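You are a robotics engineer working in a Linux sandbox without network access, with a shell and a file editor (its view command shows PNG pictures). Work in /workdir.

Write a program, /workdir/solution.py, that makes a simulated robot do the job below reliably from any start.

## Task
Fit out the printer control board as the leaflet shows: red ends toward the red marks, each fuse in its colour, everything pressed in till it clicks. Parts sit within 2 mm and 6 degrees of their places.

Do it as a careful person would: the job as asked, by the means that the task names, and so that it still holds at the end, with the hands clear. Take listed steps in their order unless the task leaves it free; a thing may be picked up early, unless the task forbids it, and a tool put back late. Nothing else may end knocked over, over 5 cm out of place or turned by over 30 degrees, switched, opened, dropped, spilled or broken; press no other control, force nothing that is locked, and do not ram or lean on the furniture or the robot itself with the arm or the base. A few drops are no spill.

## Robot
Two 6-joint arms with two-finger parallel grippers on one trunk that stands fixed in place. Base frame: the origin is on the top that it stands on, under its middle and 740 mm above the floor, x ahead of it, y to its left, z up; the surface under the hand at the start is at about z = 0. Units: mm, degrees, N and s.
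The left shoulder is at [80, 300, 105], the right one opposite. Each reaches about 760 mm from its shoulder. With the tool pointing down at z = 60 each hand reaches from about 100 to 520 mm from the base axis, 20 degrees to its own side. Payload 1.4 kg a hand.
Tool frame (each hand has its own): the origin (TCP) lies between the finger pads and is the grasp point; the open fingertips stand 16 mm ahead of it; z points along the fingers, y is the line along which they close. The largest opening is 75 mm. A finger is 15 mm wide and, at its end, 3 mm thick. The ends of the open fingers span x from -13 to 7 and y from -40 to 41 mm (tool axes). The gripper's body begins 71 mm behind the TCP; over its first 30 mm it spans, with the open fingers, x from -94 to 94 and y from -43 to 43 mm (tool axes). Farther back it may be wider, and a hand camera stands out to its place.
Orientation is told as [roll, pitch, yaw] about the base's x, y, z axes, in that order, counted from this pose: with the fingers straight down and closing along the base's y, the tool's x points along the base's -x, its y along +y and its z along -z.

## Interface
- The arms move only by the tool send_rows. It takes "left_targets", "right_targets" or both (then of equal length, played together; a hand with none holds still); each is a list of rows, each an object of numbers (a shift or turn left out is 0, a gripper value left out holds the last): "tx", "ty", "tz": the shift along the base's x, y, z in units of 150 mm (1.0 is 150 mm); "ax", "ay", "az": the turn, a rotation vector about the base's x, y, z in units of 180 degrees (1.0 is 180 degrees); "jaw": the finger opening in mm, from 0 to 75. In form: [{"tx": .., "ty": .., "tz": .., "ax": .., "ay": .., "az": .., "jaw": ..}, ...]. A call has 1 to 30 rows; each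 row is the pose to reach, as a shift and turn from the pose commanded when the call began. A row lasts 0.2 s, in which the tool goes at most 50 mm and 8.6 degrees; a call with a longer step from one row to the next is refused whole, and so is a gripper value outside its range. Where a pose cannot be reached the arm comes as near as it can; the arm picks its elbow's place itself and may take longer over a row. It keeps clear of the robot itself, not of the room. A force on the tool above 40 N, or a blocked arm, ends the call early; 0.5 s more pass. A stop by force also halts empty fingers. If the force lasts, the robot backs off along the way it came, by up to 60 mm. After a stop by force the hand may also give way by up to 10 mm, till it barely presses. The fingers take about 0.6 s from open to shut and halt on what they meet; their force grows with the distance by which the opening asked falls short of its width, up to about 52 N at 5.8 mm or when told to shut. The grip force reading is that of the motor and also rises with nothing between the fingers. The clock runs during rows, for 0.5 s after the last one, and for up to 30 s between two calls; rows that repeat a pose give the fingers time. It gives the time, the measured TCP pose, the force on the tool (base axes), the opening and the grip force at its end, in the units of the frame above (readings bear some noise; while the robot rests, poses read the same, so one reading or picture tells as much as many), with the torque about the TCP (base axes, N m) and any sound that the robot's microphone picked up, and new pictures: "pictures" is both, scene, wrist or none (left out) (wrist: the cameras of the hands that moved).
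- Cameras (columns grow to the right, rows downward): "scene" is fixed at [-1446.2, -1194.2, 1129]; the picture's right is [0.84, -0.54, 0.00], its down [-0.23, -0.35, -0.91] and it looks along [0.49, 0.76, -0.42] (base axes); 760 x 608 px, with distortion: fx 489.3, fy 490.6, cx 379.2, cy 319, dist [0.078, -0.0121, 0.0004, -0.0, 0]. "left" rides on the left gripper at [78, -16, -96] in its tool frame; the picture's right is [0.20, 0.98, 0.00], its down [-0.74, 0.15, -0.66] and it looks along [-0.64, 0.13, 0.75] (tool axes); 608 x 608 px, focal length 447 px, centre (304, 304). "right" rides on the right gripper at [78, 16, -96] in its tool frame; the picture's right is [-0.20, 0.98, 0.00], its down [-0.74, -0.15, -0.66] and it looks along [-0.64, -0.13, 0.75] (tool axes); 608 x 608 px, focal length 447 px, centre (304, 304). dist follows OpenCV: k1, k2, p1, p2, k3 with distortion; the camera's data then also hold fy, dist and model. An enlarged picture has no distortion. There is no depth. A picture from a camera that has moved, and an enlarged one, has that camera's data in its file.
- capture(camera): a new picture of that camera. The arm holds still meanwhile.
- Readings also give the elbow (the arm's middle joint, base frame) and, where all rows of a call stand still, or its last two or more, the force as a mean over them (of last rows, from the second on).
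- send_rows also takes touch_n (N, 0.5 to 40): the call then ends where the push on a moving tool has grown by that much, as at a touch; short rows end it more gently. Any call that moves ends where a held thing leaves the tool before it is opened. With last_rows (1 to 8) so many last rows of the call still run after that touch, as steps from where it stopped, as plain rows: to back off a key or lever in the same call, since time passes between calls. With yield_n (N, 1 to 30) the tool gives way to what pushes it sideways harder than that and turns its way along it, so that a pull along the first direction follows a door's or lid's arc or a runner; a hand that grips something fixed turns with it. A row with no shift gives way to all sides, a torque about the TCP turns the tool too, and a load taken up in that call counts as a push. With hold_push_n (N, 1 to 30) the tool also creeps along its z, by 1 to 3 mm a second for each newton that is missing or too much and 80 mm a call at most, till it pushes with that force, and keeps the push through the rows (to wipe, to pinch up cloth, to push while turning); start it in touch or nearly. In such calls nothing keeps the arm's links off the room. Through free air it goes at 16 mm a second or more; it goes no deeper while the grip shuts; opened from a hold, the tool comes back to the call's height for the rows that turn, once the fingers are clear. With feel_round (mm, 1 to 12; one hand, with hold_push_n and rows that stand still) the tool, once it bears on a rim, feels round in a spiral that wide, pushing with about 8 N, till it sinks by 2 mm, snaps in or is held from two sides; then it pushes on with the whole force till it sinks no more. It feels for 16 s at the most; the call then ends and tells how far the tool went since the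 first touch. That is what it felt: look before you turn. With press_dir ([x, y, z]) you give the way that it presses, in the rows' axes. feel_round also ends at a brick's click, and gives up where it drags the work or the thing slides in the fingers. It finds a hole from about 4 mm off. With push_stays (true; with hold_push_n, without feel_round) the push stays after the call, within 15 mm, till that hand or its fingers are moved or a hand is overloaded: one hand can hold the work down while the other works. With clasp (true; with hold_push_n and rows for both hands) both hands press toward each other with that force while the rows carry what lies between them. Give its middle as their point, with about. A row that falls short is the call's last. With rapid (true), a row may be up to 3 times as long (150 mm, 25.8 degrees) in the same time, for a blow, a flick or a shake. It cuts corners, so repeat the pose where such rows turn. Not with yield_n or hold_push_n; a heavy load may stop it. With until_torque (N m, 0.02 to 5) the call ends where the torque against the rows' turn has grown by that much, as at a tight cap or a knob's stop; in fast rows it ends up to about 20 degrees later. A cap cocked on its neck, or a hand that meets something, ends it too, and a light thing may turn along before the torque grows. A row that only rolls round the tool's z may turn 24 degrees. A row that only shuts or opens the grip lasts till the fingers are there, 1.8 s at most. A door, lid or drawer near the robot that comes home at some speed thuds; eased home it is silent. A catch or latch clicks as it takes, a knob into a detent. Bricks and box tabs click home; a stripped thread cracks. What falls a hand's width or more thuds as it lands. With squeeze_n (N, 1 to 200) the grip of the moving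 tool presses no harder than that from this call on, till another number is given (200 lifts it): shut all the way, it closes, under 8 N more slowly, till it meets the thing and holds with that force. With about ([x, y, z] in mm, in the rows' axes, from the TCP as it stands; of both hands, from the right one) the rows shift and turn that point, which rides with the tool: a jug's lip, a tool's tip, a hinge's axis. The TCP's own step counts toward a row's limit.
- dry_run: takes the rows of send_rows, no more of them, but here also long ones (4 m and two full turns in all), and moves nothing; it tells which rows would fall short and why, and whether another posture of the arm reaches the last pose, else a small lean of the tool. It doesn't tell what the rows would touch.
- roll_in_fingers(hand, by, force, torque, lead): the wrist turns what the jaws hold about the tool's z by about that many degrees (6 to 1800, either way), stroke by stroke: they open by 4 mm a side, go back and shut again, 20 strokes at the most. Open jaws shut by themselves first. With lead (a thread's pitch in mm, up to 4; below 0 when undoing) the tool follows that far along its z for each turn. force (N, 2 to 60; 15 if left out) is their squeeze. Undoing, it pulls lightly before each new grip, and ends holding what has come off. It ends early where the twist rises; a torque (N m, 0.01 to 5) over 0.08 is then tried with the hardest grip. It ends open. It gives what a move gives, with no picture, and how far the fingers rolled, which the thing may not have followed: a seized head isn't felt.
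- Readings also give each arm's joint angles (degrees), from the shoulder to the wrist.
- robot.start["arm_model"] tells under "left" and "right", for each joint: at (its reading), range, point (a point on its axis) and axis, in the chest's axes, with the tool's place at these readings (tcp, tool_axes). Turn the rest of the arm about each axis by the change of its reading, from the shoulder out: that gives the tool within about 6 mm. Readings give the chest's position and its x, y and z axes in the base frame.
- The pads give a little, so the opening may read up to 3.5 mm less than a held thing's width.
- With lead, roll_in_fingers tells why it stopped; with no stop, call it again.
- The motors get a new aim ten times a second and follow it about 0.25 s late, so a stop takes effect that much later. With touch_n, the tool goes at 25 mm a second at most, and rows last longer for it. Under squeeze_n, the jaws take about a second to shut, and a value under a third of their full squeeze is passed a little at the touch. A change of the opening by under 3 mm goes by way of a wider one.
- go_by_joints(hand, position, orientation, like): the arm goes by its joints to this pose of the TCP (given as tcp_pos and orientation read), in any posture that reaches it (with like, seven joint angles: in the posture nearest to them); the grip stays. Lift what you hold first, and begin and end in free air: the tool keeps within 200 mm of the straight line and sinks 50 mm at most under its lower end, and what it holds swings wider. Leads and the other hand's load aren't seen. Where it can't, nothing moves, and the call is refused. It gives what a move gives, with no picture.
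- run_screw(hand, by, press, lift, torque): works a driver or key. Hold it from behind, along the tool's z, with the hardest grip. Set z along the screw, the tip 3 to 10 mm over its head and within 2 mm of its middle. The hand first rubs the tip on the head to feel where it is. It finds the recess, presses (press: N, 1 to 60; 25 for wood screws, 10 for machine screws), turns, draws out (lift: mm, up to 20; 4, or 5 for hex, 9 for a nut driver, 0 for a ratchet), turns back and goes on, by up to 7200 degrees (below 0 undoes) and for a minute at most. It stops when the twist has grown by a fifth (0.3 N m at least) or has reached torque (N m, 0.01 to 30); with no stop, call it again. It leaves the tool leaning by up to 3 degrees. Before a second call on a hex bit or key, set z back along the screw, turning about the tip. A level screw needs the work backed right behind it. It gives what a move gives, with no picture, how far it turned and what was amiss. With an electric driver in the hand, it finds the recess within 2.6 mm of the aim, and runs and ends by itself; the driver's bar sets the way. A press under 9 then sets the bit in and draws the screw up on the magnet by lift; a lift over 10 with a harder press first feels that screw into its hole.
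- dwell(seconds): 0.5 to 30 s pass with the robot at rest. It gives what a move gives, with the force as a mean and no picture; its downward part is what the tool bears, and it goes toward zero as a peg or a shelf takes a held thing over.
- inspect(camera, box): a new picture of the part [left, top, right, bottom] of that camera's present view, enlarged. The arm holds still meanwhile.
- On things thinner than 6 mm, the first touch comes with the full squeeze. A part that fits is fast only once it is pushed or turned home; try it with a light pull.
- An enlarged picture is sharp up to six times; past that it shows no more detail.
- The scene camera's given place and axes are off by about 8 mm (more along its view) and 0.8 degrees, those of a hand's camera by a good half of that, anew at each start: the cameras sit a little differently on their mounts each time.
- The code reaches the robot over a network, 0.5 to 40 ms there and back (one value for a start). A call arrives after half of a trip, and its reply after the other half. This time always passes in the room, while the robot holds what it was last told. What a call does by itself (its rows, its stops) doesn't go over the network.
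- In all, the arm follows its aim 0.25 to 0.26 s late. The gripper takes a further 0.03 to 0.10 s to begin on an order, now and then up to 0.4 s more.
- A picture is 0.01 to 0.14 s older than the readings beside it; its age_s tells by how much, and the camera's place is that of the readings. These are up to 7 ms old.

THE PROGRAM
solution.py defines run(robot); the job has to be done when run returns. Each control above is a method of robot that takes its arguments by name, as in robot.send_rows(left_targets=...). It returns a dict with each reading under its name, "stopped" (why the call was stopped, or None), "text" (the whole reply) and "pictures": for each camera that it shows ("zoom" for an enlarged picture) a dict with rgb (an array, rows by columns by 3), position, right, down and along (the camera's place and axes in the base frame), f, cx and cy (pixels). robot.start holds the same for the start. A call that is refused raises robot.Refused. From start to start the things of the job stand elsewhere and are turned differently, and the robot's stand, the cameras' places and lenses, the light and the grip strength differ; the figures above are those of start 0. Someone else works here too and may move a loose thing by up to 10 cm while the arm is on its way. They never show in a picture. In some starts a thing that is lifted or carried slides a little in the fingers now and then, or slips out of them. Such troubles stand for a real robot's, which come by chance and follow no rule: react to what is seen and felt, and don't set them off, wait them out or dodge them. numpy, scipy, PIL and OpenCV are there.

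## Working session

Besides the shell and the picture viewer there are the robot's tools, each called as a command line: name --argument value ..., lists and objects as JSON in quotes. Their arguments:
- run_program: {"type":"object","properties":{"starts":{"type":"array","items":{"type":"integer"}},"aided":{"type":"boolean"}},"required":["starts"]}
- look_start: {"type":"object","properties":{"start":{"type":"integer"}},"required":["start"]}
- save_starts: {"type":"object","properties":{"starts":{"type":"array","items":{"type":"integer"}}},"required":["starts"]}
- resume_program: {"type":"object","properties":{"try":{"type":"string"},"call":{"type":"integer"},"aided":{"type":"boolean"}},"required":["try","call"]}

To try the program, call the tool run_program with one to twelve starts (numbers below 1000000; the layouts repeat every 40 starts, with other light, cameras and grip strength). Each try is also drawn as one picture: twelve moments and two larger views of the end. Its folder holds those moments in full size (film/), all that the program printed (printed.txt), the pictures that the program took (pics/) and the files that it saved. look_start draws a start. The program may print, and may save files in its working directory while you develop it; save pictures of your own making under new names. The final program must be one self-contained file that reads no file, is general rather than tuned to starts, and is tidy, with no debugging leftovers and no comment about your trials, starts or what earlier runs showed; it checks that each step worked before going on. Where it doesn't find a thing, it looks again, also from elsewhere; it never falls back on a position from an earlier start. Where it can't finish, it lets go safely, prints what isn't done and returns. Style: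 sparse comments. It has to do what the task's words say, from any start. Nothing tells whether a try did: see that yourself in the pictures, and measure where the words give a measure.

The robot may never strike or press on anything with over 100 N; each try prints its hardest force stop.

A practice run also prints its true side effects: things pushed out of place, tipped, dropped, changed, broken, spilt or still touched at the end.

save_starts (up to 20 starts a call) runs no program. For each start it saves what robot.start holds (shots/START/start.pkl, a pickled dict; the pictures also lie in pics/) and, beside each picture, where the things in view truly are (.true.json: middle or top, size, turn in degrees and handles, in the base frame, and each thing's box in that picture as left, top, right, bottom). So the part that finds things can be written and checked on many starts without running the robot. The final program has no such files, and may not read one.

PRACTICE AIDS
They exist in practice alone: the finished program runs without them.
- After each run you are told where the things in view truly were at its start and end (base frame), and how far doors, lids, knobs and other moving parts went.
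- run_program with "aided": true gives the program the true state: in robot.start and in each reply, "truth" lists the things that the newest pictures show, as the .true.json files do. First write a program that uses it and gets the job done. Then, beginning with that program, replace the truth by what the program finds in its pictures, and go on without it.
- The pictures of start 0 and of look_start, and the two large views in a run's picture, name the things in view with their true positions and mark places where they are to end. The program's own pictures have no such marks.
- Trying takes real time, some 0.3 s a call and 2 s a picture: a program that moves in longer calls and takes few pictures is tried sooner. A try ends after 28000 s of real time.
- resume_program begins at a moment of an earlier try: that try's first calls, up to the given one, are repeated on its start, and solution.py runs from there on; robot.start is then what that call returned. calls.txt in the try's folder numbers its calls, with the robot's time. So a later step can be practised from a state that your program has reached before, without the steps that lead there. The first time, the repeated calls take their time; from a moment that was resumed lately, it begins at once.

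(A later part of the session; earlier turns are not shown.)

```bash
cd /workdir; cat src/e_arm.py; cat dev/dbg.py
```

```text
class Picture:
    """A hand camera's picture. Its pose follows the arm's calibration."""

    def __init__(self, data, arm):
        self.rgb, self.size = np.ascontiguousarray(data["rgb"]), len(data["rgb"])
        self.f, self.c = float(data["f"]), np.array([data["cx"], data["cy"]], float) - 0.5
        self.arm, self.angles, self.opening = arm, arm.angles, arm.opening

    @property
    def T(self):
        return self.arm.placed(tuple(self.angles))[0]

    @property
    def back(self):
        return self.arm.placed(tuple(self.angles))[1]

    @cached_property
    def smooth(self):
        return cv2.GaussianBlur(self.rgb * self.arm.balance, (0, 0), 0.7)

    @cached_property
    def maps(self):
        return colour_maps(self.smooth)

    @cached_property
    def hidden(self):
        """The pixels that the hand itself covers."""
        mask = np.zeros((self.size, self.size), np.uint8)
        for outline in finger_outlines(self, inv(self.arm.mount), self.opening):
            cv2.fillConvexPoly(mask, outline.clip(-1e5, 1e5).round().astype(np.int32), 1)
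        mask[max(0, int(self.c[1] + 0.32 * self.f)):] = 1
        return grow(mask, 1 + self.f / 400)

    def trim(self):
        """Free what can be computed again."""
        for name in ("smooth", "maps", "hidden"):
            self.__dict__.pop(name, None)

    def project(self, points):
        return self.f * points[..., :2] / np.maximum(points[..., 2:], 1.0) + self.c

    def pixel(self, points):
        return self.project(apply(self.back, points))

    def ray(self, uv):
        uv = np.asarray(uv, float)
        return unit(np.concatenate([(uv - self.c) / self.f, np.ones(uv.shape[:-1] + (1,))], -1))

    def point(self, uv, z):
        """Where the rays through pixels come down to a height."""
        d = self.ray(uv) @ self.T[:3, :3].T
        return self.T[:3, 3] + d * (z - self.T[2, 3]) / np.minimum(d[..., 2:], -0.05)

    def sees(self, uv, border=3):
        ok = ((uv > border) & (uv < self.size - 1 - border)).all(-1)
        at = uv[ok].round().astype(int)
        ok[ok] = self.hidden[at[:, 1], at[:, 0]] == 0
        return ok

    def drawing(self, shape, T):
        return shape.draw(self.back @ T, self.project, self.size)

    def hide(self, shape, T):
        self.hidden |= grow(self.drawing(shape, T) > 0, 1 + self.f / 400)

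    def screen(self, shape, T, solids):
        """Hide those parts of a posed shape that solids stand in front of."""
        points = apply(T, shape.edges(self.back @ T, self)[0])
        rays = points[:, None] + unit(self.T[:3, 3] - points)[:, None] * np.arange(2, 90, 2)[:, None]
        mask = np.zeros_like(self.hidden)
        for behind in distances(rays, solids).reshape(len(solids), *rays.shape[:2]).min(2) < 0:
            if behind.any():
                cv2.fillConvexPoly(mask, cv2.convexHull(self.pixel(points[behind]).round().astype(np.int32)), 1)
        self.hidden |= grow(mask, 1 + self.f / 400)


def grow(mask, radius):
    return cv2.dilate(mask.astype(np.uint8), np.ones((2 * int(radius) + 1,) * 2))


class Arm:
    """One arm with its camera. Poses are true ones: the readings with the joints' offsets added."""

    def __init__(self, robot, name):
        self.robot, self.name, self.side = robot, name, 1 if name == "left" else -1
        self.base = np.array([60.0, 300.0 * self.side, 0.0])
        self.lag, self.balance = np.zeros(6), np.ones(3, np.float32)
        self.held, self.clicked, self.barred = None, False, []
        self.middles = [0.0]  # where the camera has seen held parts centred, across the fingers
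        self.read(robot.start)
        camera = robot.start["pictures"][name]
        axes = frame(camera["right"], camera["down"], camera["along"])
        self.seat = inv(self.reading) @ pose(axes, camera["position"])
        self.adjust(np.zeros(9))

    def adjust(self, errors):
        """Take on six joint offsets and the camera's turn on its seat."""
        self.errors, self.offsets, self.mount = errors, errors[:6], self.seat @ pose(rot(errors[6:]))

        @lru_cache(64)
        def placed(angles):
            T = links(self.side, angles + self.offsets)[0] @ self.mount
            return T, inv(T)

        self.placed = placed

    def read(self, reply):
        R = Rotation.from_euler("xyz", reply[self.name + "_orientation"], degrees=True).as_matrix() @ DOWN
        self.reading = pose(R, reply[self.name + "_tcp_pos"])
        self.angles = joints(self.side, self.reading)
        self.force = np.array(reply[self.name + "_ft_force"], float)  #dbg
        self.opening = float(reply[self.name + "_grip_width"])
        self.stopped = reply.get("stopped")  #dbg
        for sound in re.findall("snap|click|pop", " ".join(re.findall("heard:.*", reply.get("text", "")))):
            self.clicked = sound != "pop"

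    @property
    def T(self):
        return self.tool(self.angles)

    def tool(self, q):
        return links(self.side, q + self.offsets)[0]

    def solve(self, T):
        """Joint readings for tool poses, and their margins."""
        q = joints(self.side, T) - self.offsets
        return q, self.margin(q)

    def margin(self, q):
        """How many degrees joint readings stay inside their ranges and away from postures that were refused."""
        return np.min([np.minimum(q - LOW, HIGH - q).min(-1), q[..., 2] - 27, outreach(q) / 2 - 18]
                      + [np.abs(q - other).max(-1) - 10 for other in self.barred], 0)

    def play(self, path, jaw=None, **options):
        """Send readings to reach, one a row. Tells whether they all ran."""
        origin = self.reading
        for first in range(0, len(path), 30):
            rows = []
            for T in path[first:first + 30]:
                values = np.r_[(T[:3, 3] - origin[:3, 3]) / 150, rotvec(T[:3, :3] @ origin[:3, :3].T) / 180]
                rows.append(dict(zip(("tx", "ty", "tz", "ax", "ay", "az"), values.tolist())))
                if jaw is not None:
                    rows[-1]["jaw"] = float(np.clip(jaw, 0, 75))
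            try:
                reply = self.robot.send_rows(**{self.name + "_targets": rows}, **options)
            except self.robot.Refused:
                log("SETBACK REFUSED", rows[:2])  #dbg
                return False
            self.read(reply)
            if refused := re.search(r"row (\d+): the arm would meet the robot", reply["text"]):
                self.barred.append(joints(self.side, path[first + int(refused[1]) - 1]))
            if reply["stopped"] or "out of reach" in reply["text"]:
                self.lag = np.zeros(6)
                return False
            origin = T
        self.lag = np.clip(self.lag + joints(self.side, origin) - self.angles, -PLAY, PLAY)
        return True

    def line(self, goal, step=25.0, **options):
        """Move the tool straight to a pose, allowing for the joints' friction."""
        q = self.solve(goal)[0]
        q = q + ramp(np.abs(q - self.angles), 0.03, 0.15) * (np.sign(q - self.angles) * PLAY - self.lag)
        goal = links(self.side, q.clip(LOW + 0.3, HIGH - 0.3))[0]
        far, turn = gap(self.reading, goal)
        n = int(max(far / step, turn / 6)) + 1
        return self.play([blend(self.reading, goal, (k + 1) / n) for k in range(n)], **options)

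    def lower(self, goal, enough):
        """Go down to a pose. Tells whether a touch left it no higher than some mm above it."""
        for attempt in range(4):  # friction may pass for a touch
            height = self.T[2, 3]
            if self.line(goal, step=5, touch_n=10) or self.T[2, 3] - goal[2, 3] < enough:
                return True
            if attempt and height - self.T[2, 3] < 1.5:
                break
        return False

    def settle(self, goal, tolerance, way=Z):
        """Close in on a pose till the fingertips are within a tolerance of it, or thrice that along a way."""
        for _ in range(4):
            miss = apply(self.T, 16 * Z) - apply(goal, 16 * Z)
            if np.linalg.norm(miss - 0.67 * way * (miss @ way)) < tolerance and gap(self.T, goal)[1] < 0.4 + tolerance:
                break
            if not self.line(goal):
                return False
        return True

    def swing(self, stops, **options):
        """Move through rows of joint readings."""
        path, q, s = [], self.angles, np.linspace(0, 1, 41)
        for goal in stops:
            fine = links(self.side, q + s[:, None] * (goal - q))[0]
            rows = np.cumsum([0] + [max(far / 40, turn / 7.5, 1e-6) for far, turn in map(gap, fine, fine[1:])])
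            marks = np.interp(np.linspace(0, rows[-1], int(rows[-1]) + 2)[1:], rows, s)
            path += list(links(self.side, q + marks[:, None] * (goal - q))[0])
            q = goal
        return self.play(path, **options)

    def press(self, force, **options):
        return self.play([self.reading] * 5, hold_push_n=force, press_dir=[0, 0, -1], **options)

    def jaws(self, opening):
        return self.play([self.reading], jaw=opening)

    def look(self):
        return Picture(self.robot.capture(camera=self.name)["pictures"][self.name], self)

    def zoom(self, point, radius):
        """An enlarged picture of what lies within a radius of a point."""
        p = apply(inv(self.T @ self.mount), point)
        half = int(np.clip(447 * radius / max(p[2], 1), 51, 304))
        u, v = np.clip(304 + 447 * p[:2] / max(p[2], 1), half, 608 - half).astype(int).tolist()
        reply = self.robot.inspect(camera=self.name, box=[u - half, v - half, u + half, v + half])
        return Picture(reply["pictures"]["zoom"], self)


import pickle, time, os
np.set_printoptions(precision=1, suppress=True, linewidth=250)
CALLS = [0, 0.0]
LOGF = []
def fmt(x):
    if isinstance(x, (float, np.floating)): return '%.2f' % x
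    if isinstance(x, (list, tuple)): return '(' + ' '.join(map(fmt, x)) + ')'
    return ' '.join(str(x).split())[:400]
def log(*a, show=None):
    if not LOGF: LOGF.append(open('log.txt', 'w'))
    print(CALLS[0], 't%.0f' % CALLS[1], 'c%.0f' % time.process_time(), *map(fmt, a), file=LOGF[0], flush=True)
    if show:
        pic, shape, T = show
        im = pic.rgb[..., ::-1].copy(); e = shape.edges(pic.back @ T, pic)
        if len(e[0]):
            for p in pic.pixel(apply(T, e[0])):
                cv2.circle(im, tuple((p * 16).astype(int).tolist()), 16, (0, 255, 255), -1, cv2.LINE_AA, 4)
        cv2.imwrite('o%04d_%s.jpg' % (CALLS[0], a[0]), im)
JOB = []
def snapshot(job):
    w, n = job.world, job.kinds.index
    return dict(arms=[(a.seat, a.errors, a.balance, a.held and (n(a.held.kind), a.held.grip, a.held.T)) for a in job.arms], middles=[a.middles for a in job.arms], board=w.board, leaflet=w.leaflet, trays=w.trays,
                things=[(t.point, t.colours, t.kind and n(t.kind), t.sight and tuple(t.sight), t.trays) for t in w.things], seated=[(n(k), T) for k, T in w.seated])
def restore(job, s):
    w = job.world
    for a, (seat, errors, balance, held) in zip(job.arms, s['arms']):
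        a.seat, a.balance = seat, balance; a.adjust(errors); a.held = held and Held(job.kinds[held[0]], *held[1:])
    for a, m in zip(job.arms, s.get('middles', [[0.0], [0.0]])): a.middles = list(m)
    w.board, w.leaflet, w.trays, w.things = s['board'], s['leaflet'], s['trays'], []
    for p, c, k, sight, *more in s['things']:
        t = Thing(p, c); w.things.append(t); t.trays = more[0] if more else []
        if k is not None: t.seen(job.kinds[k], Sight(*sight))
    w.set_seated([(job.kinds[k], T) for k, T in s['seated']])
class Recorder:
    def __init__(s, robot):
        s.robot, s.start, s.Refused = robot, robot.start, getattr(robot, 'Refused', KeyboardInterrupt)
        s.f = None if type(robot).__name__ == 'Replay' else open('replies.pkl', 'wb')
        s.g = open('states.pkl', 'wb')
        s.keep('start', {}, robot.start)
    def keep(s, name, k, r):
        if s.f:
            r = dict(r); r['pictures'] = {c: {a: b for a, b in p.items() if a != 'rgb'} for c, p in (r.get('pictures') or {}).items()}
            pickle.dump((name, k, r), s.f); s.f.flush()
    def __getattr__(s, name):
        def call(**k):
            if JOB: pickle.dump((CALLS[0], snapshot(JOB[0])), s.g); s.g.flush()
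            r = getattr(s.robot, name)(**k); CALLS[0] += 1; CALLS[1] = r.get('clock', CALLS[1]); s.keep(name, k, r)
            h = [l for l in r.get('text', '').split('\n') if l.startswith('heard')] + re.findall(r'row \d+: .*degrees', r.get('text', ''))
            if h or (r.get('stopped') and 'as much as was asked' not in r['stopped']): log('  !', h, (r.get('stopped') or '')[:160])
            return r
        return call
def go_on(job):
    job.finish(); return True
def crashed(e):
    import traceback
    if not isinstance(e, Setback): traceback.print_exc(); print('SETBACK CRASH', traceback.format_exc(), file=LOGF[0], flush=True)
```

```bash
cd /workdir; cat src/f_find.py; cat dev/replay.py
```

```text
# ---------------------------------------------------------------- finding things in pictures

BOARD = Shape(board_boxes(), 1.5)
TRAY = Shape([box(PINK, (220, 290, 3), 10)], 3)
FACES = [-Z, X, -X, Y, -Y, Z]
SLANTS = [unit(np.array(d, float)) for d in itertools.product((-1, 0, 1), repeat=3) if np.abs(d).sum() > 1]


def doubt(T, shift, turn, axes=np.eye(3)):
    """Covariance, in a thing's own axes, of shifts and turns along other axes."""
    R = np.kron(np.eye(2), axes.T @ T[:3, :3])
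    return R.T @ np.diag(np.r_[shift * np.ones(3), turn * np.ones(3)] ** 2) @ R


def white_balance(pics):
    """The gains that make the commonest colour, the mat's, grey."""
    rgb = np.vstack([pic.rgb[:400:6, ::6].reshape(-1, 3) for pic in pics]).astype(np.float32)
    logs = np.log(rgb[(rgb.min(1) > 70) & (rgb.max(1) < 245)])
    logs -= logs.mean(1, keepdims=True)
    cast = np.zeros(3, np.float32)
    for width in (0.25, 0.15, 0.1, 0.06):
        cast = np.median(logs[np.linalg.norm(logs - cast, axis=1) < width], 0)
    return np.exp(-cast)


def blobs(pic, mask, height):
    """The connected patches of a mask: pixels, area in square mm, and place at a height."""
    count, labels, stats, middles = cv2.connectedComponentsWithStats(mask.astype(np.uint8))
    for k in range(1, count):
        if stats[k, cv2.CC_STAT_AREA] >= 12:
            point = pic.point(middles[k], height)
            depth = apply(pic.back, point)[2]
            if depth < 750:
                yield labels == k, stats[k, cv2.CC_STAT_AREA] * (depth / pic.f) ** 2, point


def coloured(pic, *colours):
    return (pic.maps[list(colours)].max(0) > 128) & (pic.hidden == 0)


def refined(shape, pic, T, reaches, shift, turn):
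    return fit(shape, T, [pic], reaches, T, doubt(T, shift, turn))


def best_fits(shape, pic, patch, poses, count, reaches, shift, *turns):
    """Score poses by colour, refine the best few that differ, and give them with their merits."""
    chosen, results = [], []
    for _, _, T in sorted(map(patch.slide, poses), key=lambda t: -t[0]):
        if len(chosen) < count and all(gap(T, other)[1] > 35 for other in chosen):
            chosen.append(T)
            sight = clearest(refined(shape, pic, T, reaches, shift, turn) for turn in turns)
            score, share, _ = patch.slide(sight.T)
            results.append((max(score, 0) * sight.found, share, sight))
    return results


def spot_board(pics, slack=1.0, shape=BOARD):
    """The board in the picture that shows it best, or None."""
    def placings(point):
        return [pose(rot(yaw * Z), point * [1, 1, 0]) for yaw in range(0, 360, 8)]

    best = None
    for pic in pics:
        for _, area, point in blobs(pic, coloured(pic, GREEN), PCB):
            if area > 3000:
                for reach in (70, 35):
                    T = max(map(Patch(pic, shape, point, reach).slide, placings(point)), key=lambda t: t[0])[2]
                    point = pic.point(pic.pixel(apply(T, PCB * Z)), PCB)
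                how = (9, 6, 4, 3, 2, 1.5, 1.2), (30, 30, 3 * slack), (slack, slack, 10)
                merit, share, sight = max(best_fits(shape, pic, Patch(pic, shape, point, 20), placings(point), 2, *how),
                                          key=lambda result: (result[0], result[2].found))
                if sight.found < 0.85:  # the sockets repeat, so the fit may be off by one
                    others = [refined(shape, pic, sight.T @ pose(p=33 * s * X), *how) for s in SIDES]
                    sight = clearest([sight] + others)
                if sight.found > (0.66 if share > 0.3 else 0.8) and (best is None or merit > best[0]):
                    best = merit, sight.T
        pic.trim()


def level(T, z=0.0):
    return pose(rot(heading(T) * Z), [T[0, 3], T[1, 3], z])


def calibrate(arms, views, board):
    """Set the joint offsets and camera turns with which all views show one level board.

    A view is a picture, the board's pose in its camera, and that pose's covariance. Gives the
    board's pose and how far (mm) each view is left from it."""
    size = np.tile([1.2, 0.8, 0.8, 2.0, 1.5, 2.2, 0.35, 0.35, 0.35], 2)
    floor = np.diag(np.square([0.5, 0.5, 0.5, 0.12, 0.12, 0.12]))
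    weights = [np.linalg.cholesky(np.linalg.inv(spread + floor)).T for _, _, spread in views]

    def misses(x):
        for arm, errors in zip(arms, x[:18].reshape(2, 9)):
            arm.adjust(errors.copy())
        T = pose(rot(x[20] * Z), [x[18], x[19], 0])
        return T, [offset(T, pic.T @ seen, BOARD.centre) for pic, seen, _ in views]

    def misfit(x):
        return np.concatenate([x[:18] / size] + [w @ m for w, m in zip(weights, misses(x)[1])])

    x = np.r_[arms[0].errors, arms[1].errors, board[:2, 3], heading(board)]
    x = least_squares(misfit, least_squares(misfit, x, loss="soft_l1").x, loss="cauchy", f_scale=3).x
    T, left = misses(x)
    return T, np.linalg.norm(np.array(left)[:, :3], axis=1)


def spot_leaflet(pics):
    """The pose of the middle of the leaflet's foot, from the lowest row of its green figures."""
    figures = [(153, 72, 32), (51, 72, 18), (-50, 86, 14), (-155, 74, 18)]
    marks = [(u + 32 * i, v + half * j, 1) for u, v, half in figures for i in (-1, 0, 1) for j in (-1, 0, 1)]
    marks += [(u + 32 * i, v + (half + 22) * j, -1) for u, v, half in figures for i in (-1, 0, 1) for j in (-1, 1)]
    marks += [(u, v, -1) for u in (212, 101, 0, -103, -212) for v in (55, 90)]
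    u, v, sign = np.array(marks, float).T
    points = np.c_[v * np.cos(LEAN), u, v * np.sin(LEAN)]
    inks = []
    for pic in pics:
        r, g, _ = cv2.split(cv2.blur(pic.rgb, (7, 7)) * pic.arm.balance)
        ink = (ramp((g - r) / (g + r + 10), 0.02, 0.07) - 0.2) * (pic.hidden == 0)
        inks.append(cv2.copyMakeBorder(ink[1:-1, 1:-1], 1, 1, 1, 1, cv2.BORDER_CONSTANT, value=0))
    best = np.array([480.0, 0, 0])
    for span, step in (((120, 360, 12), (10, 15, 4)), ((12, 18, 4), (3, 3, 1))):
        grid = best + np.array(list(itertools.product(*(np.arange(-a, a + 1, b) for a, b in zip(span, step)))))
        placed = points @ spin(2, -grid[:, 2]) + (grid * [1, 1, 0])[:, None]
        best = grid[sum(sample(ink, pic.pixel(placed).clip(-9, 999)) @ sign for pic, ink in zip(pics, inks)).argmax()]
    return pose(rot(best[2] * Z), best * [1, 1, 0])


def spot_trays(pics):
    """The poses of the pink trays, their long sides along y."""
    x, y = np.meshgrid(np.arange(0, 700, 2.0), np.arange(-800, 800, 2.0))
    ground, votes = np.dstack([x, y, 0 * x + 12]), 0 * x
    for pic in pics:
        uv = pic.pixel(ground).clip(-9, 999)
        votes += (sample(pic.maps[PINK], uv) - 100.0) * pic.sees(uv)
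        pic.trim()
    mask = cv2.morphologyEx((votes > 0).astype(np.uint8), cv2.MORPH_OPEN, np.ones((5, 5)))
    mask = cv2.morphologyEx(mask, cv2.MORPH_CLOSE, np.ones((35, 35)))
    trays = []
    for outline in cv2.findContours(mask, cv2.RETR_EXTERNAL, cv2.CHAIN_APPROX_SIMPLE)[0]:
        if cv2.contourArea(outline) > 6000:
            (u, v), _, yaw = cv2.minAreaRect(outline)
            trays.append(pose(rot(((yaw + 45) % 90 - 45) * Z), [2 * u, 2 * v - 800, 0]))
    return trays


def tray_in(pic, T):
    """A tray's pose, made to agree with as much of its lip as a picture shows."""
    spread = doubt(T, (15, 15, 0.1), (0.05, 0.05, 2))
    sight = clearest(fit(TRAY, T @ pose(p=(d, d, 0)), [pic], (20, 12, 6, 3, 2, 1.5), T, spread) for d in (0, 15, -15))
    log("tray", offset(T, sight.T, TRAY.centre), sight.found, show=(pic, TRAY, sight.T)) if sight.found else 0  #dbg
    return level(sight.T) if sight.found > 0.35 else T


def resting(shape, down, yaw, floor, point):
    """The pose in which a shape lies on a floor with one of its directions down, its middle over a point."""
    R = rot(yaw * Z) @ turn_onto(down, -Z)
    middle = R @ shape.centre
    return pose(R, [point[0] - middle[0], point[1] - middle[1], floor - (shape.corners @ R[2]).min()])


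def recognise(kinds, pic, point, floor, slack):
    """Which of the kinds lies near a point, and how; or None."""
    results, uv = [], pic.pixel(point)
    for downs, step in ((FACES, 15), (SLANTS, 20)):
        for kind in kinds:
            shape, poses = kind.shape, []
            for down in (d for d in downs if not kind.symmetric or d[0] + 0.1 * d[1] >= 0):
                height = apply(resting(shape, down, 0, floor, point), shape.centre)[2]
                poses += [resting(shape, down, yaw, floor, pic.point(uv, height)) for yaw in range(0, 360, step)]
            patch = Patch(pic, shape, point, slack)
            fits = best_fits(shape, pic, patch, poses, 4, kind.reaches, (9, 9, 2.5), 15, (1, 1, 15))
            results += [(*result, kind) for result in fits]
        _, share, sight, kind = max(results, key=lambda r: r[0] * (1 + 0.08 * r[2].T[2, 2]))
        if sight.found > 0.7 and share > 0.55:
            break
    if kind.large:  # its two fans look alike
        results = []
        for T in (sight.T @ pose(p=80 * s * X) for s in (-1, 0, 1)):
            patch = Patch(pic, kind.shape, apply(T, kind.shape.centre), 10)
            merit, *rest = best_fits(kind.shape, pic, patch, [T], 1, kind.reaches, (9, 9, 2.5), 5)[0]
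            results.append((merit / patch.scale ** 2, *rest))
        _, share, sight = max(results, key=lambda r: r[0])
    if sight.found < 0.45 or share < 0.35:
        return None
    height, ray = apply(sight.T, kind.shape.corners)[..., 2].min() - floor, sight.T[:3, 3] - pic.T[:3, 3]
    if height < 4.5:  # distance is what one picture tells least well
        sight = sight._replace(T=shifted(sight.T, -ray * height / ray[2]))
    return kind, sight


def follow(pic, kind, sight, slack, solids):
    """A new sight of a part within some mm of an earlier one, and how well its colours agree.

    The solids round it, which may hide some of it, are taken to have moved with it."""
    spread, results = sight.spread + doubt(sight.T, slack / 5, slack / 8), []
    for _ in range(2):
        patch = Patch(pic, kind.shape, apply(sight.T, kind.shape.centre), slack)
        new = clearest(fit(kind.shape, T, [pic], kind.reaches, sight.T, spread)
                       for T in (patch.slide(sight.T)[2], sight.T))
        results.append((new, patch.slide(new.T)[1]))
        if new.found > 0.8:
            break
        pic.screen(kind.shape, new.T, solids @ sight.T @ inv(new.T))
    new, share = max(results, key=lambda result: result[0].found)
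    log("follow", kind.name, offset(sight.T, new.T, kind.shape.centre), new.found, share, results[0][0].found, show=(pic, kind.shape, new.T))  #dbg
    return new, share


def loose_patches(pic, known):
    """Places of small coloured patches that known shapes don't account for, with the kinds' colours in them."""
    expected = np.zeros_like(pic.hidden)
    for shape, T in known:
        expected = np.maximum(expected, pic.drawing(shape, T))
    margin = pic.f / 70
    masks = {c: coloured(pic, c) & (grow(expected == c, margin) == 0) for c in (RED, BLUE)}
    masks[GREEN] = coloured(pic, GREEN) & (grow(expected > 0, 2.5 * margin) == 0)
    whole = 1 - grow(1 - grow(np.any(list(masks.values()), 0), margin / 2), margin / 2)
    for pixels, area, point in blobs(pic, whole, 12):
        if 25 < area < 900:
            yield point, {c for c, mask in masks.items() if (mask & pixels).sum() > 0.1 * pixels.sum()}


def nearest_patch(pic, point, colours, known):
    """The place of the patch of some colours that lies nearest to a point in a picture; or None."""
    if TEAL in colours:
        masks = [mask for mask, area, p in blobs(pic, coloured(pic, TEAL), 30)
                 if area > 400 and np.linalg.norm(p - point) < 200]
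        if not masks:
            return None
        return np.percentile(pic.point(np.argwhere(np.any(masks, 0))[:, ::-1], 30), (1, 99), axis=0).mean(0)
    places = [pic.point(pic.pixel(p), point[2]) for p, seen in loose_patches(pic, known) if seen & colours]
    return min(places, key=lambda p: np.linalg.norm(p - point), default=None)
from lib import *
class Diverged(BaseException): pass
class Replay:
    replay=True
    def __init__(s,d,stop=10**9):
        s.d=d; s.R=[]; s.stop=stop
        with open(d+'/replies.pkl','rb') as f:
            try:
                while True: s.R.append(pickle.load(f))
            except EOFError: pass
        F=sorted(glob.glob(d+'/pics/*.png'),key=lambda f:int(f.split('/')[-1].split('_')[0]))[3:]
        s.files=dict(zip([i for i,(n,k,r) in enumerate(s.R) if i and r['pictures']],F))
        s.i=0; s.start=s.get(0)
    def get(s,i):
        r=copy.deepcopy(s.R[i][2])
        for c,p in r['pictures'].items():
            p['rgb']=cv2.imread(s.files[i] if i else f'{s.d}/pics/000_{c}.png')[...,::-1].copy()
        return r
    def __getattr__(s,name):
        def call(**k):
            s.i+=1
            if s.i>=len(s.R) or s.i>s.stop or s.R[s.i][0]!=name: raise Diverged(s.i)
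            return s.get(s.i)
        return call
class Moment:
    '''job(i): the job as it was just before call i+1; pic(i): the picture of call i'''
    def __init__(s,name):
        s.d=glob.glob('/workdir/runs/'+name)[0]; s.R=Replay(s.d); s.S={}
        with open(s.d+'/states.pkl','rb') as f:
            try:
                while True: i,st=pickle.load(f); s.S[i]=st
            except (EOFError,pickle.UnpicklingError): pass
        s.j=Job(s.R)
    def job(s,i):
        restore(s.j,s.S[i])
        for a in s.j.arms:
            k=i
            while a.name+'_tcp_pos' not in s.R.R[k][2]: k-=1
            a.read(s.R.R[k][2])
        return s.j
    def pic(s,i):
        j=s.job(i-1); n,k,r=s.R.R[i]; return Picture(list(s.R.get(i)['pictures'].values())[0],j.arms[k['camera']=='right'])
def overlay(pic,shape,T):
    im=pic.rgb[...,::-1].copy(); e=shape.edges(pic.back@T,pic); im[pic.hidden>0]//=2
    if len(e[0]):
        for p in pic.pixel(apply(T,e[0])): cv2.circle(im,tuple((p*16).astype(int).tolist()),16,(0,255,255),-1,cv2.LINE_AA,4)
    return im
if __name__=='__main__':
    d=glob.glob('/workdir/runs/'+sys.argv[1]+'*')[0]; o='/tmp/rp'+sys.argv[1]; os.makedirs(o,exist_ok=True); os.chdir(o)
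    try: run(Replay(d,int(sys.argv[2]) if sys.argv[2:] else 10**9))
    except Diverged as e: print('diverged',e)
```

```bash
cd /workdir; sed -n 1,330p src/j_job.py
```

```text
# ---------------------------------------------------------------- the job

SURVEY = np.array([[-15, -15, 105, 85, 45, 70], [-15, 0, 90, 85, 45, 70], [15, 15, 60, 85, 62, 110],
                   [30, -45, 105, 85, 75, 110], [-45, -30, 120, 55, 45, 110], [-60, 0, 90, 70, 45, 110],
                   [-60, -30, 90, 85, 75, 110], [-75, -30, 120, 85, 75, 110], [0, -45, 120, 85, 135, -110],
                   [0, 0, 90, 85, 135, -110]], float)
Held = namedtuple("Held", "kind grip T")


class Setback(Exception):
    """A step that didn't work out."""


TROUBLES = (Setback, ArithmeticError, LookupError, ValueError, cv2.error)


def insist(worked, trouble):
    if not worked:
        raise Setback(trouble)


def hover(arm, T):
    """The joint readings for a pose well above and behind a working pose."""
    way = Z - T[:3, 2]
    for height in np.linspace(max(45, 105 - T[2, 3]), 20, 5):
        q, margin = arm.solve(eased(arm, shifted(T, way * height / max(way[2], 1))))
        if margin > 1:
            break
    return q.clip(LOW + 1, HIGH - 1)


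def squared(arm, T, grip):
    """A part's pose in the tool frame, squared up and centred as shut fingers leave it."""
    middle = apply(T @ grip, 12 * Z)
    return shifted(turned(T, turn_onto(T[:3, :3] @ grip[:3, 1], Y), middle), (np.median(arm.middles) - middle[1]) * Y)


def close_up(arm, kind, T, slack):
    return arm.look() if kind.large else arm.zoom(apply(T, kind.shape.centre), kind.shape.radius + slack)


class Job:
    def __init__(self, robot):
        self.arms = [Arm(robot, "left"), Arm(robot, "right")]
        self.kinds, self.world = make_kinds(), World()
        self.sought, self.lost, self.tried, self.steps = None, [], [], []

    def other(self, arm):
        return self.arms[arm is self.arms[0]]

    # ------------------------------------------------------------ getting about

    def travel(self, arm, q, opening=None, alone=True):
        other = self.other(arm)
        if alone:
            self.park(other)
        solids = self.world.solids() + body(other, other.angles)
        stops, lack = find_way(arm, arm.angles, q, solids, max(arm.opening, opening or 0))
        log("way", len(stops), lack) if lack > 1 else 0  #dbg
        insist(lack < 16, "there is no clear way for the arm")
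        insist(arm.swing(stops, jaw=opening), "the arm was stopped on its way")

    def park(self, arm):
        if np.abs(arm.angles - PARK).max() > 5:
            self.travel(arm, PARK, alone=False)

    def face(self, point, distance, earlier):
        """Turn a camera on a point, from another side than the earlier ones. Gives its arm."""
        solids, options = self.world.solids(), []
        for scale in (1, 1.3, 0.75, 1.7):
            for arm in self.arms:
                q, ways = viewpoints(arm, point, scale * distance, solids)
                cost = np.abs(q - arm.angles).max(1) / 120 + 4 * np.abs(ways[:, 2] + 0.87) + 3 * bool(arm.held)
                cost += (np.abs(self.other(arm).angles - PARK).max() > 5) + 0.1 * np.maximum(q[:, 1] - 40, 0)
                cost += sum(4 * ramp(ways @ way, 0.6, 1) for way in earlier)
                options += [(c, arm, *rest) for c, *rest in zip(cost, q, ways)]
            if options:
                _, arm, q, way = min(options, key=lambda option: option[0])
                self.travel(arm, q, None if arm.held else 75)
                earlier.append(way)
                return arm
        return None

    def picture(self, arm):
        """A wide picture, without what the hand holds."""
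        pic = arm.look()
        if arm.held:
            pic.hide(arm.held.kind.shape, arm.T @ arm.held.T)
        return pic

    # ------------------------------------------------------------ finding things

    def survey(self):
        pics = []
        for arm in self.arms:
            for q in SURVEY:
                insist(arm.swing([q], jaw=75), "the arm was stopped while looking round")
                pics.append(arm.look())
            insist(arm.swing([PARK]), "the arm was stopped while looking round")
        return pics

    def get_bearings(self):
        world = self.world
        for arm in self.arms:
            arm.swing([PARK])
        pics = self.survey()
        for arm in self.arms:
            own = [pic for pic in pics if pic.arm is arm]
            arm.balance = white_balance(own)
            arm.seat = find_mount(own, arm.seat, arm.opening)
            arm.adjust(np.zeros(9))
        board = spot_board(pics, 4)
        insist(board is not None, "the board isn't to be seen")
        world.board, world.leaflet, world.trays = level(board), spot_leaflet(pics), spot_trays(pics)
        log("rough board", world.board[:2, 3], heading(world.board), "leaflet", world.leaflet[:2, 3])  #dbg
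        first = world.board
        for _ in range(3):
            world.board, misses = calibrate(self.arms, self.board_views(), world.board)
            log("calibrated", world.board[:2, 3], heading(world.board), misses, *(a.errors for a in self.arms))  #dbg
            if misses.max() < 4:
                break
            self.find_board()
        self.take_stock(pics if gap(first, world.board)[0] < 30 else None)

    def board_views(self):
        """Sights of the board from widely different postures of both arms."""
        world, views = self.world, []
        for arm in self.arms:
            visited, board = [], None
            for _ in range(6):
                centre = apply(world.board, PCB * Z)
                q = np.vstack([viewpoints(arm, centre, far, world.solids(), 38)[0] for far in (230, 300)])
                if not len(q):
                    break
                apart = np.linalg.norm((q[:, None] - (visited or [q.mean(0)])) * [2, 1, 1, 1, 1, 0.5], axis=2)
                visited.append(q[apart.min(1).argmax()])
                self.travel(arm, visited[-1], 75)
                pic = arm.look()
                board = spot_board([pic], 4)
                if board is not None:
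                    T, spread, found = refined(BOARD, pic, board, (1.5, 1.2, 1), 20, 10)
                    log("view", arm.name, visited[-1], T[:3, 3], heading(T), found)  #dbg
                    views.append((pic, pic.back @ T, spread))
                    if gap(level(T), world.board)[0] > 35:
                        world.board = level(T)
                pic.trim()
        insist(len(views) > 3, "the board isn't to be seen")
        return views

    def find_board(self):
        """Look for the board where it was, and then round about."""
        world, earlier = self.world, []
        start = aim = apply(world.board, PCB * Z)
        for turn in range(0, 720, 90):
            arm = self.face(aim, 300, earlier)
            if arm:
                pic = self.picture(arm)
                sight = self.board_in([pic])
                if sight.found > 0.72:
                    world.board = level(sight.T)
                    return
                board = spot_board([pic], shape=world.shape)
                log("find board", aim, None if board is None else board[:3, 3])  #dbg
                if board is not None:
                    world.board, aimed, aim = level(board), aim, apply(level(board), PCB * Z)
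                    if np.linalg.norm(aim - aimed) < 10:
                        return
                    continue
            aim = start + rot(turn * Z) @ (90 * X)
        raise Setback("the board isn't to be seen")

    def take_stock(self, pics=None):
        """Find all loose parts afresh."""
        if pics is None:
            for arm in self.arms:
                self.park(arm)
            pics = self.survey()
        world = self.world
        world.leaflet, world.trays, world.things = spot_leaflet(pics), spot_trays(pics), []
        world.note(pics)
        log("leaflet", world.leaflet[:2, 3], heading(world.leaflet), "trays", [T[:2, 3] for T in world.trays])  #dbg
        self.identify_all()

    def search(self, point):
        """Look round a point for things that aren't known."""
        earlier, pics = [], []
        for _ in range(2):
            arm = self.face(point, 320, earlier)
            pics += [self.picture(arm)] if arm else []
        self.world.note(pics)
        self.identify_all()

    def identify_all(self):
        world = self.world
        log("candidates", [(t.point[:2].round(), t.colours) for t in world.things if not t.kind])  #dbg
        while unknown := [thing for thing in world.things if not thing.kind]:
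            thing = max(unknown, key=lambda t: (TEAL in t.colours, t.point[1]))
            self.identify(thing)
            log("identified", thing.point, thing.kind and (thing.kind.name, thing.sight.T[2, :3], heading(thing.sight.T), thing.sight.found))  #dbg
            twins = [t for t in world.things if t.kind is thing.kind and t is not thing]
            gaps = [np.linalg.norm(t.point - thing.point) for t in twins]
            if not thing.kind or min(gaps, default=np.inf) < max(12, 0.6 * thing.kind.shape.radius):
                world.things.remove(thing)

    def identify(self, thing):
        """Tell a thing's kind and pose from close by, from up to three sides."""
        world = self.world
        kinds = [kind for kind in self.kinds if kind.colour in thing.colours and world.free_seats(kind)]
        large, earlier, best = TEAL in thing.colours, [], None
        for _ in range(3 * bool(kinds)):
            arm = self.face(thing.point, 320 if large else 190, earlier)
            if not arm:
                break
            pic = arm.look() if large else arm.zoom(thing.point, 38)
            point = nearest_patch(pic, thing.point, thing.colours, world.known())
            if point is None:
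                break
            if abs(rim(world.trays, point)[0]) < 50 and not large:
                wider = arm.zoom(point, 85)
                world.trays = [tray_in(wider, T) for T in world.trays]
            result = recognise(kinds, pic, point, world.floor(point), 45 if large else 13)
            log("recognise", point, result and (result[0].name, result[1].found))  #dbg
            if result and (best is None or result[1].found > best[1].found):
                best, thing.trays = result, world.trays
                thing.seen(*best)
            if best and best[1].found > 0.75:
                break

    def watch(self, arm, thing, slack):
        """Bring the sight of a loose part up to date."""
        kind, pic = thing.kind, close_up(arm, thing.kind, thing.sight.T, slack)
        sight, share = follow(pic, kind, thing.sight, slack, self.world.around(thing))
        thing.seen_again(sight)
        there = sight.found > (0.45 if share > 0.25 else 0.6)
        if there and sight.found < 0.72:
            rival = recognise([kind], pic, thing.point, self.world.floor(thing.point), slack)
            if rival and rival[1].found > sight.found + 0.15:
                far, turn = gap(rival[1].T, sight.T)
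                there = far < 45 and (turn < 15 or abs(rival[1].T[2, 2] - sight.T[2, 2]) < 0.2)
                if turn < 15 and there:
                    thing.seen_again(rival[1])
        insist(there, f"the {kind.name} is no longer as it was")

    def close_in(self, arm, thing, goal):
        """Bring the hand to just above a pose, which is told by its height and follows the sight of a part."""
        height = 26 if thing.kind.large else 14
        insist(arm.solve(goal(14))[1] > 0, f"the {thing.kind.name} is out of reach with this grip")
        insist(arm.line(goal(height + 3), touch_n=18), "the hand met something on its way down")
        self.watch(arm, thing, 4)
        arm.settle(goal(height), 1.0)

    # ------------------------------------------------------------ holding

    def grasp(self, arm, kind, g, T):
        """Shut the fingers on a part."""
        arm.jaws(0)
        if arm.opening > kind.widths[g] + 2 and kind.grips[g, 2, 2] < -0.6:  # the tips have caught a wider step below
            log("regrasp", kind.name, arm.opening, kind.widths[g])  #dbg
            arm.jaws(arm.opening + 5)
            arm.line(shifted(arm.T, 2.2 * T[:3, 2]))
            arm.jaws(0)
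        log("grasp", kind.name, arm.opening, kind.widths[g], offset(T @ kind.grips[g], arm.T, 16 * Z))  #dbg
        widest = np.ptp(kind.shape.corners @ kind.grips[g, :3, 1])
        if not max(0.7, kind.widths[g] - 4.5) < arm.opening < widest + 1:
            arm.jaws(max(arm.opening, kind.widths[g]) + 6)
            return False
        arm.held, self.steps = Held(kind, g, squared(arm, inv(arm.T) @ T, kind.grips[g])), []
        return True

    def check_hold(self, arm, pic=None):
        """Measure how the part sits in the fingers. Tells whether that is much as it was."""
        kind, g, T = arm.held
        insist(arm.opening > 0.7, f"the {kind.name} has slipped out")
        pic = pic or close_up(arm, kind, arm.T @ T, 8)
        prior, axes = arm.T @ squared(arm, T, kind.grips[g]), arm.T[:3, :3]
        askew = max(0.3, abs(arm.opening + 0.9 - kind.widths[g]) / 2)

        def measured(start, slide, reaches=kind.reaches):
            spread = doubt(prior, (slide, askew, slide), (0.9 + askew, 3 * slide, 0.7 + askew), axes)
            return fit(kind.shape, start, [pic], reaches, prior, spread)

        sight = clearest([measured(arm.T @ T, 2, kind.reaches[-2:]), measured(prior, 2)])
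        if sight.found < 0.62:
            patch = Patch(pic, kind.shape, apply(prior, kind.shape.centre), 10)
            tilted = [turned(prior, rot(lean * axes[:, 1]), apply(arm.T, 12 * Z)) for lean in range(-60, 61, 10)]
            rival = clearest(measured(patch.slide(start)[2], 6) for start in tilted)
            sight = rival if rival.found > sight.found + 0.15 and rival.found > 0.6 else sight
        log("hold", kind.name, arm.opening, offset(inv(T), inv(sight.T) @ arm.T, 16 * Z), sight.found, show=(pic, kind.shape, sight.T))  #dbg
        if sight.found > 0.4:
            arm.held = Held(kind, g, inv(arm.T) @ sight.T)
        if sight.found > 0.7 and askew < 0.4 and kind.widths[g] > 9:
            arm.middles.append(apply(arm.held.T @ kind.grips[g], 12 * Z)[1])
        far, turn = gap(T, arm.held.T)
        return far < 3.5 and turn < 10

    def release(self, arm, spare):
        held, arm.held = arm.held, None
        arm.jaws(max(held.kind.widths[held.grip], arm.opening + 1) + spare)

    def withdraw(self, arm):
        arm.line(raised(arm.T, 14))
        arm.line(arm.tool(hover(arm, raised(arm.T, -14))))

    # ------------------------------------------------------------ the steps

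    def pick(self, kind):
        """Take up the part of a kind that is easiest to get seated."""
        world, options = self.world, []
        for thing in [t for t in world.things if t.kind is kind]:
            failures = [cost for point, cost in self.tried if np.linalg.norm(point - thing.point) < 12]
            costs = picking(self.arms, kind, thing.sight.T, world.around(thing))
            options.append((thing, costs + sum(failures), failures))
        thing, start, failures = min(options, key=lambda option: option[1].min())
        self.sought = thing
        best = np.isfinite(start.min()) and Routes(world, self.arms, kind, world.solids(thing)).best(start)
        if (not best or len(failures) % 3 == 2) and not kind.large:
            self.tried.append((thing.point, 0))
            self.dislodge(thing)
            return
        insist(best, f"no way to take the {kind.name}")
        arm, g = self.arms[best[0]], best[1]
        self.tried.append((thing.point, 3 * np.outer([a is arm for a in self.arms], kind.alike(g))))
        log("PICK", kind.name, thing.point, arm.name, g, kind.widths[g], start[best], (thing.sight.T @ kind.grips[g])[:3, 2])  #dbg

        def goal(height):
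            return raised(thing.sight.T @ kind.grips[g], height)

        planned = goal(0)
```

```bash
cd /workdir; sed -n 330,640p src/j_job.py
```

```text
        planned = goal(0)
        self.travel(arm, hover(arm, planned), kind.gapes[g])
        self.watch(arm, thing, 28 if kind.large else 14)
        if gap(planned, goal(0))[1] > 6 or min(arm.solve(goal(height))[1] for height in (0, 14)) <= 0:
            self.tried.pop()
            return
        self.close_in(arm, thing, goal)
        beyond, short = (5, 7) if kind.shallow[g] else (0, 3.5)
        insist(arm.lower(goal(-beyond), beyond + short), "the fingers didn't get round the part")
        self.watch(arm, thing, 3)
        log("down", offset(goal(0), arm.T, 16 * Z)[:3], arm.stopped)  #dbg
        insist(arm.T[2, 3] - goal(0)[2, 3] < short + 2, "the fingers didn't get round the part")
        if not kind.shallow[g]:
            arm.settle(goal(0), 1.5, 0 * Z)
        insist(self.grasp(arm, kind, g, thing.sight.T), f"the fingers missed the {kind.name}")
        world.things.remove(thing)
        self.tried.pop()
        if not kind.large:
            self.draw_out(arm, thing)
        self.withdraw(arm)

    def draw_out(self, arm, thing):
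        """Slide a part that lies beside a tray well clear of the lip, which it could hook when lifted."""
        outside, way = rim(thing.trays, thing.point - thing.drift)
        spare = outside - ((thing.point - apply(thing.sight.T, thing.kind.shape.corners)) @ way).max()
        if outside > 0 and spare < 10:
            goals = np.array([shifted(arm.T, (wanted - spare) * way + Z) for wanted in (16, 13, 10)])
            free = room(arm, arm.solve(raised(goals, 4))[0], self.world.around(thing), arm.opening) > 0
            insist(arm.settle(goals[free.argmax() if free.any() else -1], 1.5), "the part is stuck beside a tray")
            log("drawn out", outside, spare, free, offset(goals[0], arm.T, 16 * Z)[:3])  #dbg

    def dislodge(self, thing):
        """Drag a part out of a tight spot."""
        kind, solids = thing.kind, self.world.around(thing)
        plan = dragging(self.arms, thing, solids)
        insist(plan, f"no way to take the {kind.name}")
        arm, T, opening, shift = plan
        log("DRAG", kind.name, thing.point, arm.name, T[:3, 2], opening, shift)  #dbg
        first = thing.point

        def goal(height):
            return shifted(T, thing.point - first + height * Z)

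        self.travel(arm, hover(arm, T), opening)
        self.watch(arm, thing, 14)
        self.close_in(arm, thing, goal)
        beyond, short = (0, 4) if opening else (6, 7)
        insist(arm.lower(goal(-beyond), beyond + short), f"the fingers didn't get down to the {kind.name}")
        log("down", offset(goal(0), arm.T, 16 * Z)[:3], arm.stopped)  #dbg
        if opening:
            arm.jaws(0)
            arm.line(shifted(arm.T, shift + 2 * Z), step=5)
            arm.line(shifted(goal(0), shift), step=3, touch_n=8)
            arm.jaws(opening)
        else:
            for _ in range(3):  # the wrist gives, so the tips lag behind
                rest = (shift + (goal(0) - arm.T)[:3, 3]) * [1, 1, 0]
                if rest @ unit(shift) > 5:
                    arm.line(shifted(arm.T, rest), step=3, hold_push_n=3, press_dir=[0, 0, -1])
                    log("drag", (arm.T - goal(0))[:3, 3], arm.force)  #dbg
                    arm.press(1)
                    log("drag", (arm.T - goal(0))[:3, 3], arm.force)  #dbg
        log("dragged", (arm.T - goal(0))[:3, 3], arm.opening, arm.force)  #dbg
        thing.point = thing.point + (arm.T - goal(0))[:3, 3]
        self.recover()

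    def carry_on(self, arm):
        """Take the next step with the part in the hand."""
        self.check_hold(arm)
        routes = Routes(self.world, self.arms, arm.held.kind, self.world.solids(), arm.held, self.steps)
        start = np.full(routes.value.shape, np.inf)
        start[self.arms.index(arm), -1] = 0
        best = routes.best(start)
        if not best:
            self.let_go(arm)
        insist(best, "there was no way on with the part in the hand")
        step, target = routes.steps[best]
        self.steps.append(step)
        log("STEP", step, arm.name, routes.value[best], target if step == "pass" else target[:3, 3])  #dbg
        {"seat": self.seat, "put": self.put, "pass": self.hand_over}[step](arm, target)

    def put(self, arm, T):
        """Set the part down for another grip."""
        kind = arm.held.kind
        self.travel(arm, hover(arm, T @ inv(arm.held.T)))
        self.check_hold(arm)
        goal = T @ inv(arm.held.T)
        insist(arm.solve(goal)[1] > 0 and arm.line(raised(goal, 6), touch_n=18), "the place isn't free")
        arm.line(raised(goal, -9), step=3, touch_n=8)
        log("put", arm.T[2, 3] - goal[2, 3], arm.stopped)  #dbg
        insist(arm.opening > 0.7, f"the {kind.name} has slipped out")
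        T = arm.T @ arm.held.T
        self.release(arm, 8)
        thing = Thing(None, [kind.colour])
        thing.seen(kind, Sight(T, doubt(T, 2, 5), 1.0))
        self.world.things.append(thing)
        self.withdraw(arm)

    def let_go(self, arm):
        T = lodging(self.world, arm, self.world.solids())
        insist(T is not None, "there is no room to put a part down")
        self.put(arm, T)

    def hand_over(self, giver, g):
        kind, taker = giver.held.kind, self.other(giver)
        grip = kind.grips[g]
        T = meeting(self.world, giver, inv(giver.held.T), taker, grip, self.world.solids())
        insist(T is not None, f"no place to pass the {kind.name}")
        self.travel(giver, giver.solve(T @ inv(giver.held.T))[0])
        self.travel(taker, taker.solve(T @ grip @ pose(p=-50 * Z))[0], kind.widths[g] + 9, alone=False)
        taken = self.check_hold(giver) and self.take(taker, giver, g)
        if taken:
            self.release(giver, 6)
        leaver = giver if taken else taker
        leaver.line(leaver.T @ pose(p=-50 * Z), step=10)
        self.park(leaver)
        insist(taken, f"the other hand didn't get the {kind.name}")

    def take(self, arm, giver, g):
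        """Close in on a part that the other hand holds out, and grip it."""
        kind, T = giver.held.kind, giver.T @ giver.held.T
        sight, grip = Sight(T, doubt(T, 3.5, 1.5), 1.0), kind.grips[g]
        for slack, back, tolerance in ((13, 20, 2.0), (4, 14, 0.8)):
            hand = hand_solids(sight.T @ inv(giver.held.T), giver.opening, giver.opening)
            sight, _ = follow(close_up(arm, kind, sight.T, slack), kind, sight, slack, hand)
            if not (sight.found > 0.4 and arm.settle(sight.T @ grip @ pose(p=-back * Z), tolerance, arm.T[:3, 2])):
                return False
        return (arm.line(sight.T @ grip, step=5, touch_n=10) and arm.settle(sight.T @ grip, 1.2, 0 * Z)
                and self.grasp(arm, kind, g, sight.T))

    def board_in(self, pics, sight=None, slack=3.0):
        """The board in pictures, near an earlier sight of it or else near where it is taken to be."""
        sight = sight or Sight(self.world.board, np.zeros((6, 6)), 1.0)
        reaches = (6, 4, 3, 2, 1.5, 1) if slack > 2 else (2, 1.5, 1, 0.7)
        spread = sight.spread + doubt(sight.T, slack, slack / 3)
        new = fit(self.world.shape, sight.T, pics, reaches, sight.T, spread)
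        log("board", offset(sight.T, new.T, BOARD.centre), new.found, show=(pics[-1], self.world.shape, new.T))  #dbg
        return new

    def seat(self, arm, seat):
        """Press the part into its seat till it clicks."""
        kind, world = arm.held.kind, self.world
        board, shift = Sight(world.board, np.zeros((6, 6)), 1.0), np.zeros(3)

        def goal(height):
            return shifted(board.T @ seat @ inv(arm.held.T), shift + height * Z)

        def take_aim(slack):
            nonlocal board
            pics = [arm.look()] + ([] if kind.large else [close_up(arm, kind, arm.T @ arm.held.T, 14)])
            self.check_hold(arm, pics[-1])
            for pic in pics:
                pic.hide(kind.shape, arm.T @ arm.held.T)
            sight = self.board_in(pics, board, slack)
            insist(sight.found > 0.45 or kind.large, "the board is no longer where it was")
            board = sight if sight.found > 0.45 else board
            insist(arm.solve(goal(0))[1] > 0, "the seat is out of reach with this grip")

        aside = -60 * np.sign(arm.mount[1, 3]) * Y * kind.large  # so that the camera sees past the part
        self.travel(arm, hover(arm, goal(0) @ pose(p=aside)))
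        if not self.check_hold(arm):
            return
        board = self.board_in([self.picture(arm)])
        insist(board.found > 0.55, "the board is no longer where it was")
        world.board = level(board.T)
        if kind.large:
            self.travel(arm, hover(arm, goal(0)))
        insist(arm.line(goal(kind.depth + 6), touch_n=18), "the hand met something on its way down")
        arm.clicked = False
        for attempt, limit in enumerate((2, 5, 0, 7, 3, 0)):
            take_aim(2.5 if attempt else 1.0)
            insist(arm.settle(goal(kind.depth + 2), 0.6), "the hand was stopped over the seat")
            log("aim", offset(goal(kind.depth + 2), arm.T, 16 * Z))  #dbg
            arm.line(goal(-7), step=4, touch_n=10)
            log("pushed", "click" * arm.clicked, (arm.T - goal(0))[:3, 3], arm.force)  #dbg
            deeper = goal(kind.depth)[2, 3] - arm.T[2, 3]
            if not arm.clicked and (deeper > 2 or attempt > 1):
                arm.press(20, feel_round=4)
                log("felt", "click" * arm.clicked, (arm.T - goal(0))[:3, 3], arm.force)  #dbg
            if arm.clicked:
                break
            # It stands on the rim, so the height tells how far its distance from the camera was misjudged.
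            ray = arm.T[:3, :3] @ (arm.held.T - arm.mount)[:3, 3]
            shift = np.clip(deeper - shift[2], -limit, limit) * ray / max(-ray[2], 80)
            arm.line(raised(arm.T, max(goal(kind.depth + 5)[2, 3] - arm.T[2, 3], 5)))
        insist(arm.clicked, f"the {kind.name} doesn't go in")
        arm.press(12)
        log("home", (arm.T - goal(0))[:3, 3], arm.force)  #dbg
        arm.press(1)
        self.release(arm, (kind.gapes - kind.widths)[arm.held.grip] - 3)
        log("let go", arm.opening, arm.force)  #dbg
        world.set_seated(world.seated + [(kind, seat)])
        self.withdraw(arm)
        self.confirm(arm, board, kind, seat)

    def confirm(self, arm, board, kind, seat):
        """See that a part is in its seat, if need be from elsewhere."""
        world, earlier = self.world, []
        for _ in range(3 * arm.clicked):
            pic = close_up(arm, kind, board.T @ seat, 30)
            T = self.board_in([pic], board, 2.5).T @ seat
            sight = refined(kind.shape, pic, T, kind.reaches[2:], 1.0, 2)
            log("confirm", offset(T, sight.T, kind.shape.centre), sight.found, show=(pic, kind.shape, sight.T))  #dbg
            if sight.found > 0.45 and gap(sight.T, T)[0] < 3 and gap(sight.T, T)[1] < 6:
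                return
            self.find_board()
            arm = self.face(apply(world.board @ seat, kind.shape.centre), 300 if kind.large else 190, earlier) or arm
            board = self.board_in([self.picture(arm)])
        world.set_seated(world.seated[:-1])
        self.lost.append((apply(board.T @ seat, kind.shape.centre), kind))
        raise Setback(f"the {kind.name} hasn't stayed in its seat")

    def get_clear(self):
        """Note what has slipped out of the fingers, and lift the hands."""
        for arm in self.arms:
            if arm.held:
                arm.jaws(0)
            if arm.held and arm.opening < 0.7:
                self.lost.append((apply(arm.T @ arm.held.T, arm.held.kind.shape.centre) * [1, 1, 0], arm.held.kind))
                arm.held = None
            if arm.T[2, 3] < 100:
                self.withdraw(arm)

    def recover(self):
        """Find again what may have moved."""
        world = self.world
        self.get_clear()
        self.find_board()
        if self.sought in world.things:
            world.things.remove(self.sought)
            self.lost.append((self.sought.point, self.sought.kind))
        while self.lost:
            point, kind = self.lost.pop()
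            point = np.r_[point[:2], world.floor(point) + 10]
            world.things.append(Thing(point, [kind.colour]))
            self.search(point)

    def prepare(self):
        """Find the board and the parts. Tells whether that worked."""
        for _ in range(3):
            try:
                self.get_bearings()
                return True
            except TROUBLES as trouble:
                log("SETBACK", trouble, [a.stopped for a in self.arms])  #dbg
                crashed(trouble)  #dbg
                print(trouble)
        return False

    def fit_out(self, kind):
        """Seat all parts of a kind. Tells whether that worked."""
        patience, shaken, self.tried = 12 + 3 * len(kind.seats), False, []
        patience = 6 + len(kind.seats)  #dbg
        for _ in range(10 + 10 * len(kind.seats)):
            if not self.world.free_seats(kind) or patience < 0:
                break
            try:
                if shaken:
                    self.recover()
                shaken = False
                holders = [arm for arm in self.arms if arm.held]
                if holders:
                    self.carry_on(holders[0])
                elif any(thing.kind is kind for thing in self.world.things):
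                    self.pick(kind)
                else:
                    patience -= 3
                    self.take_stock()
            except TROUBLES as trouble:
                log("SETBACK", trouble, [a.stopped for a in self.arms])  #dbg
                crashed(trouble)  #dbg
                patience, shaken = patience - 1, True
        return not self.world.free_seats(kind)

    def finish(self):
        """Put down what is held, and take the hands away."""
        for _ in range(4):
            try:
                self.get_clear()
                for arm in self.arms:
                    if arm.held:
                        self.let_go(arm)
                for arm in self.arms:
                    self.park(arm)
                return
            except TROUBLES as trouble:
                crashed(trouble)  #dbg
                print(trouble)


def run(robot):
    robot = Recorder(robot)  #dbg
    job = Job(robot)
    JOB.append(job)  #dbg
    if job.prepare():
        for kind in job.kinds:
            if not (job.fit_out(kind) or go_on(job)):  #dbg
                break  #dbg
            continue  #dbg
            if not job.fit_out(kind):
                break
        job.finish()
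    left = [kind.name for kind in job.kinds for _ in job.world.free_seats(kind)]
    print("Not fitted: " + ", ".join(left) if left else "All parts are fitted.")
```

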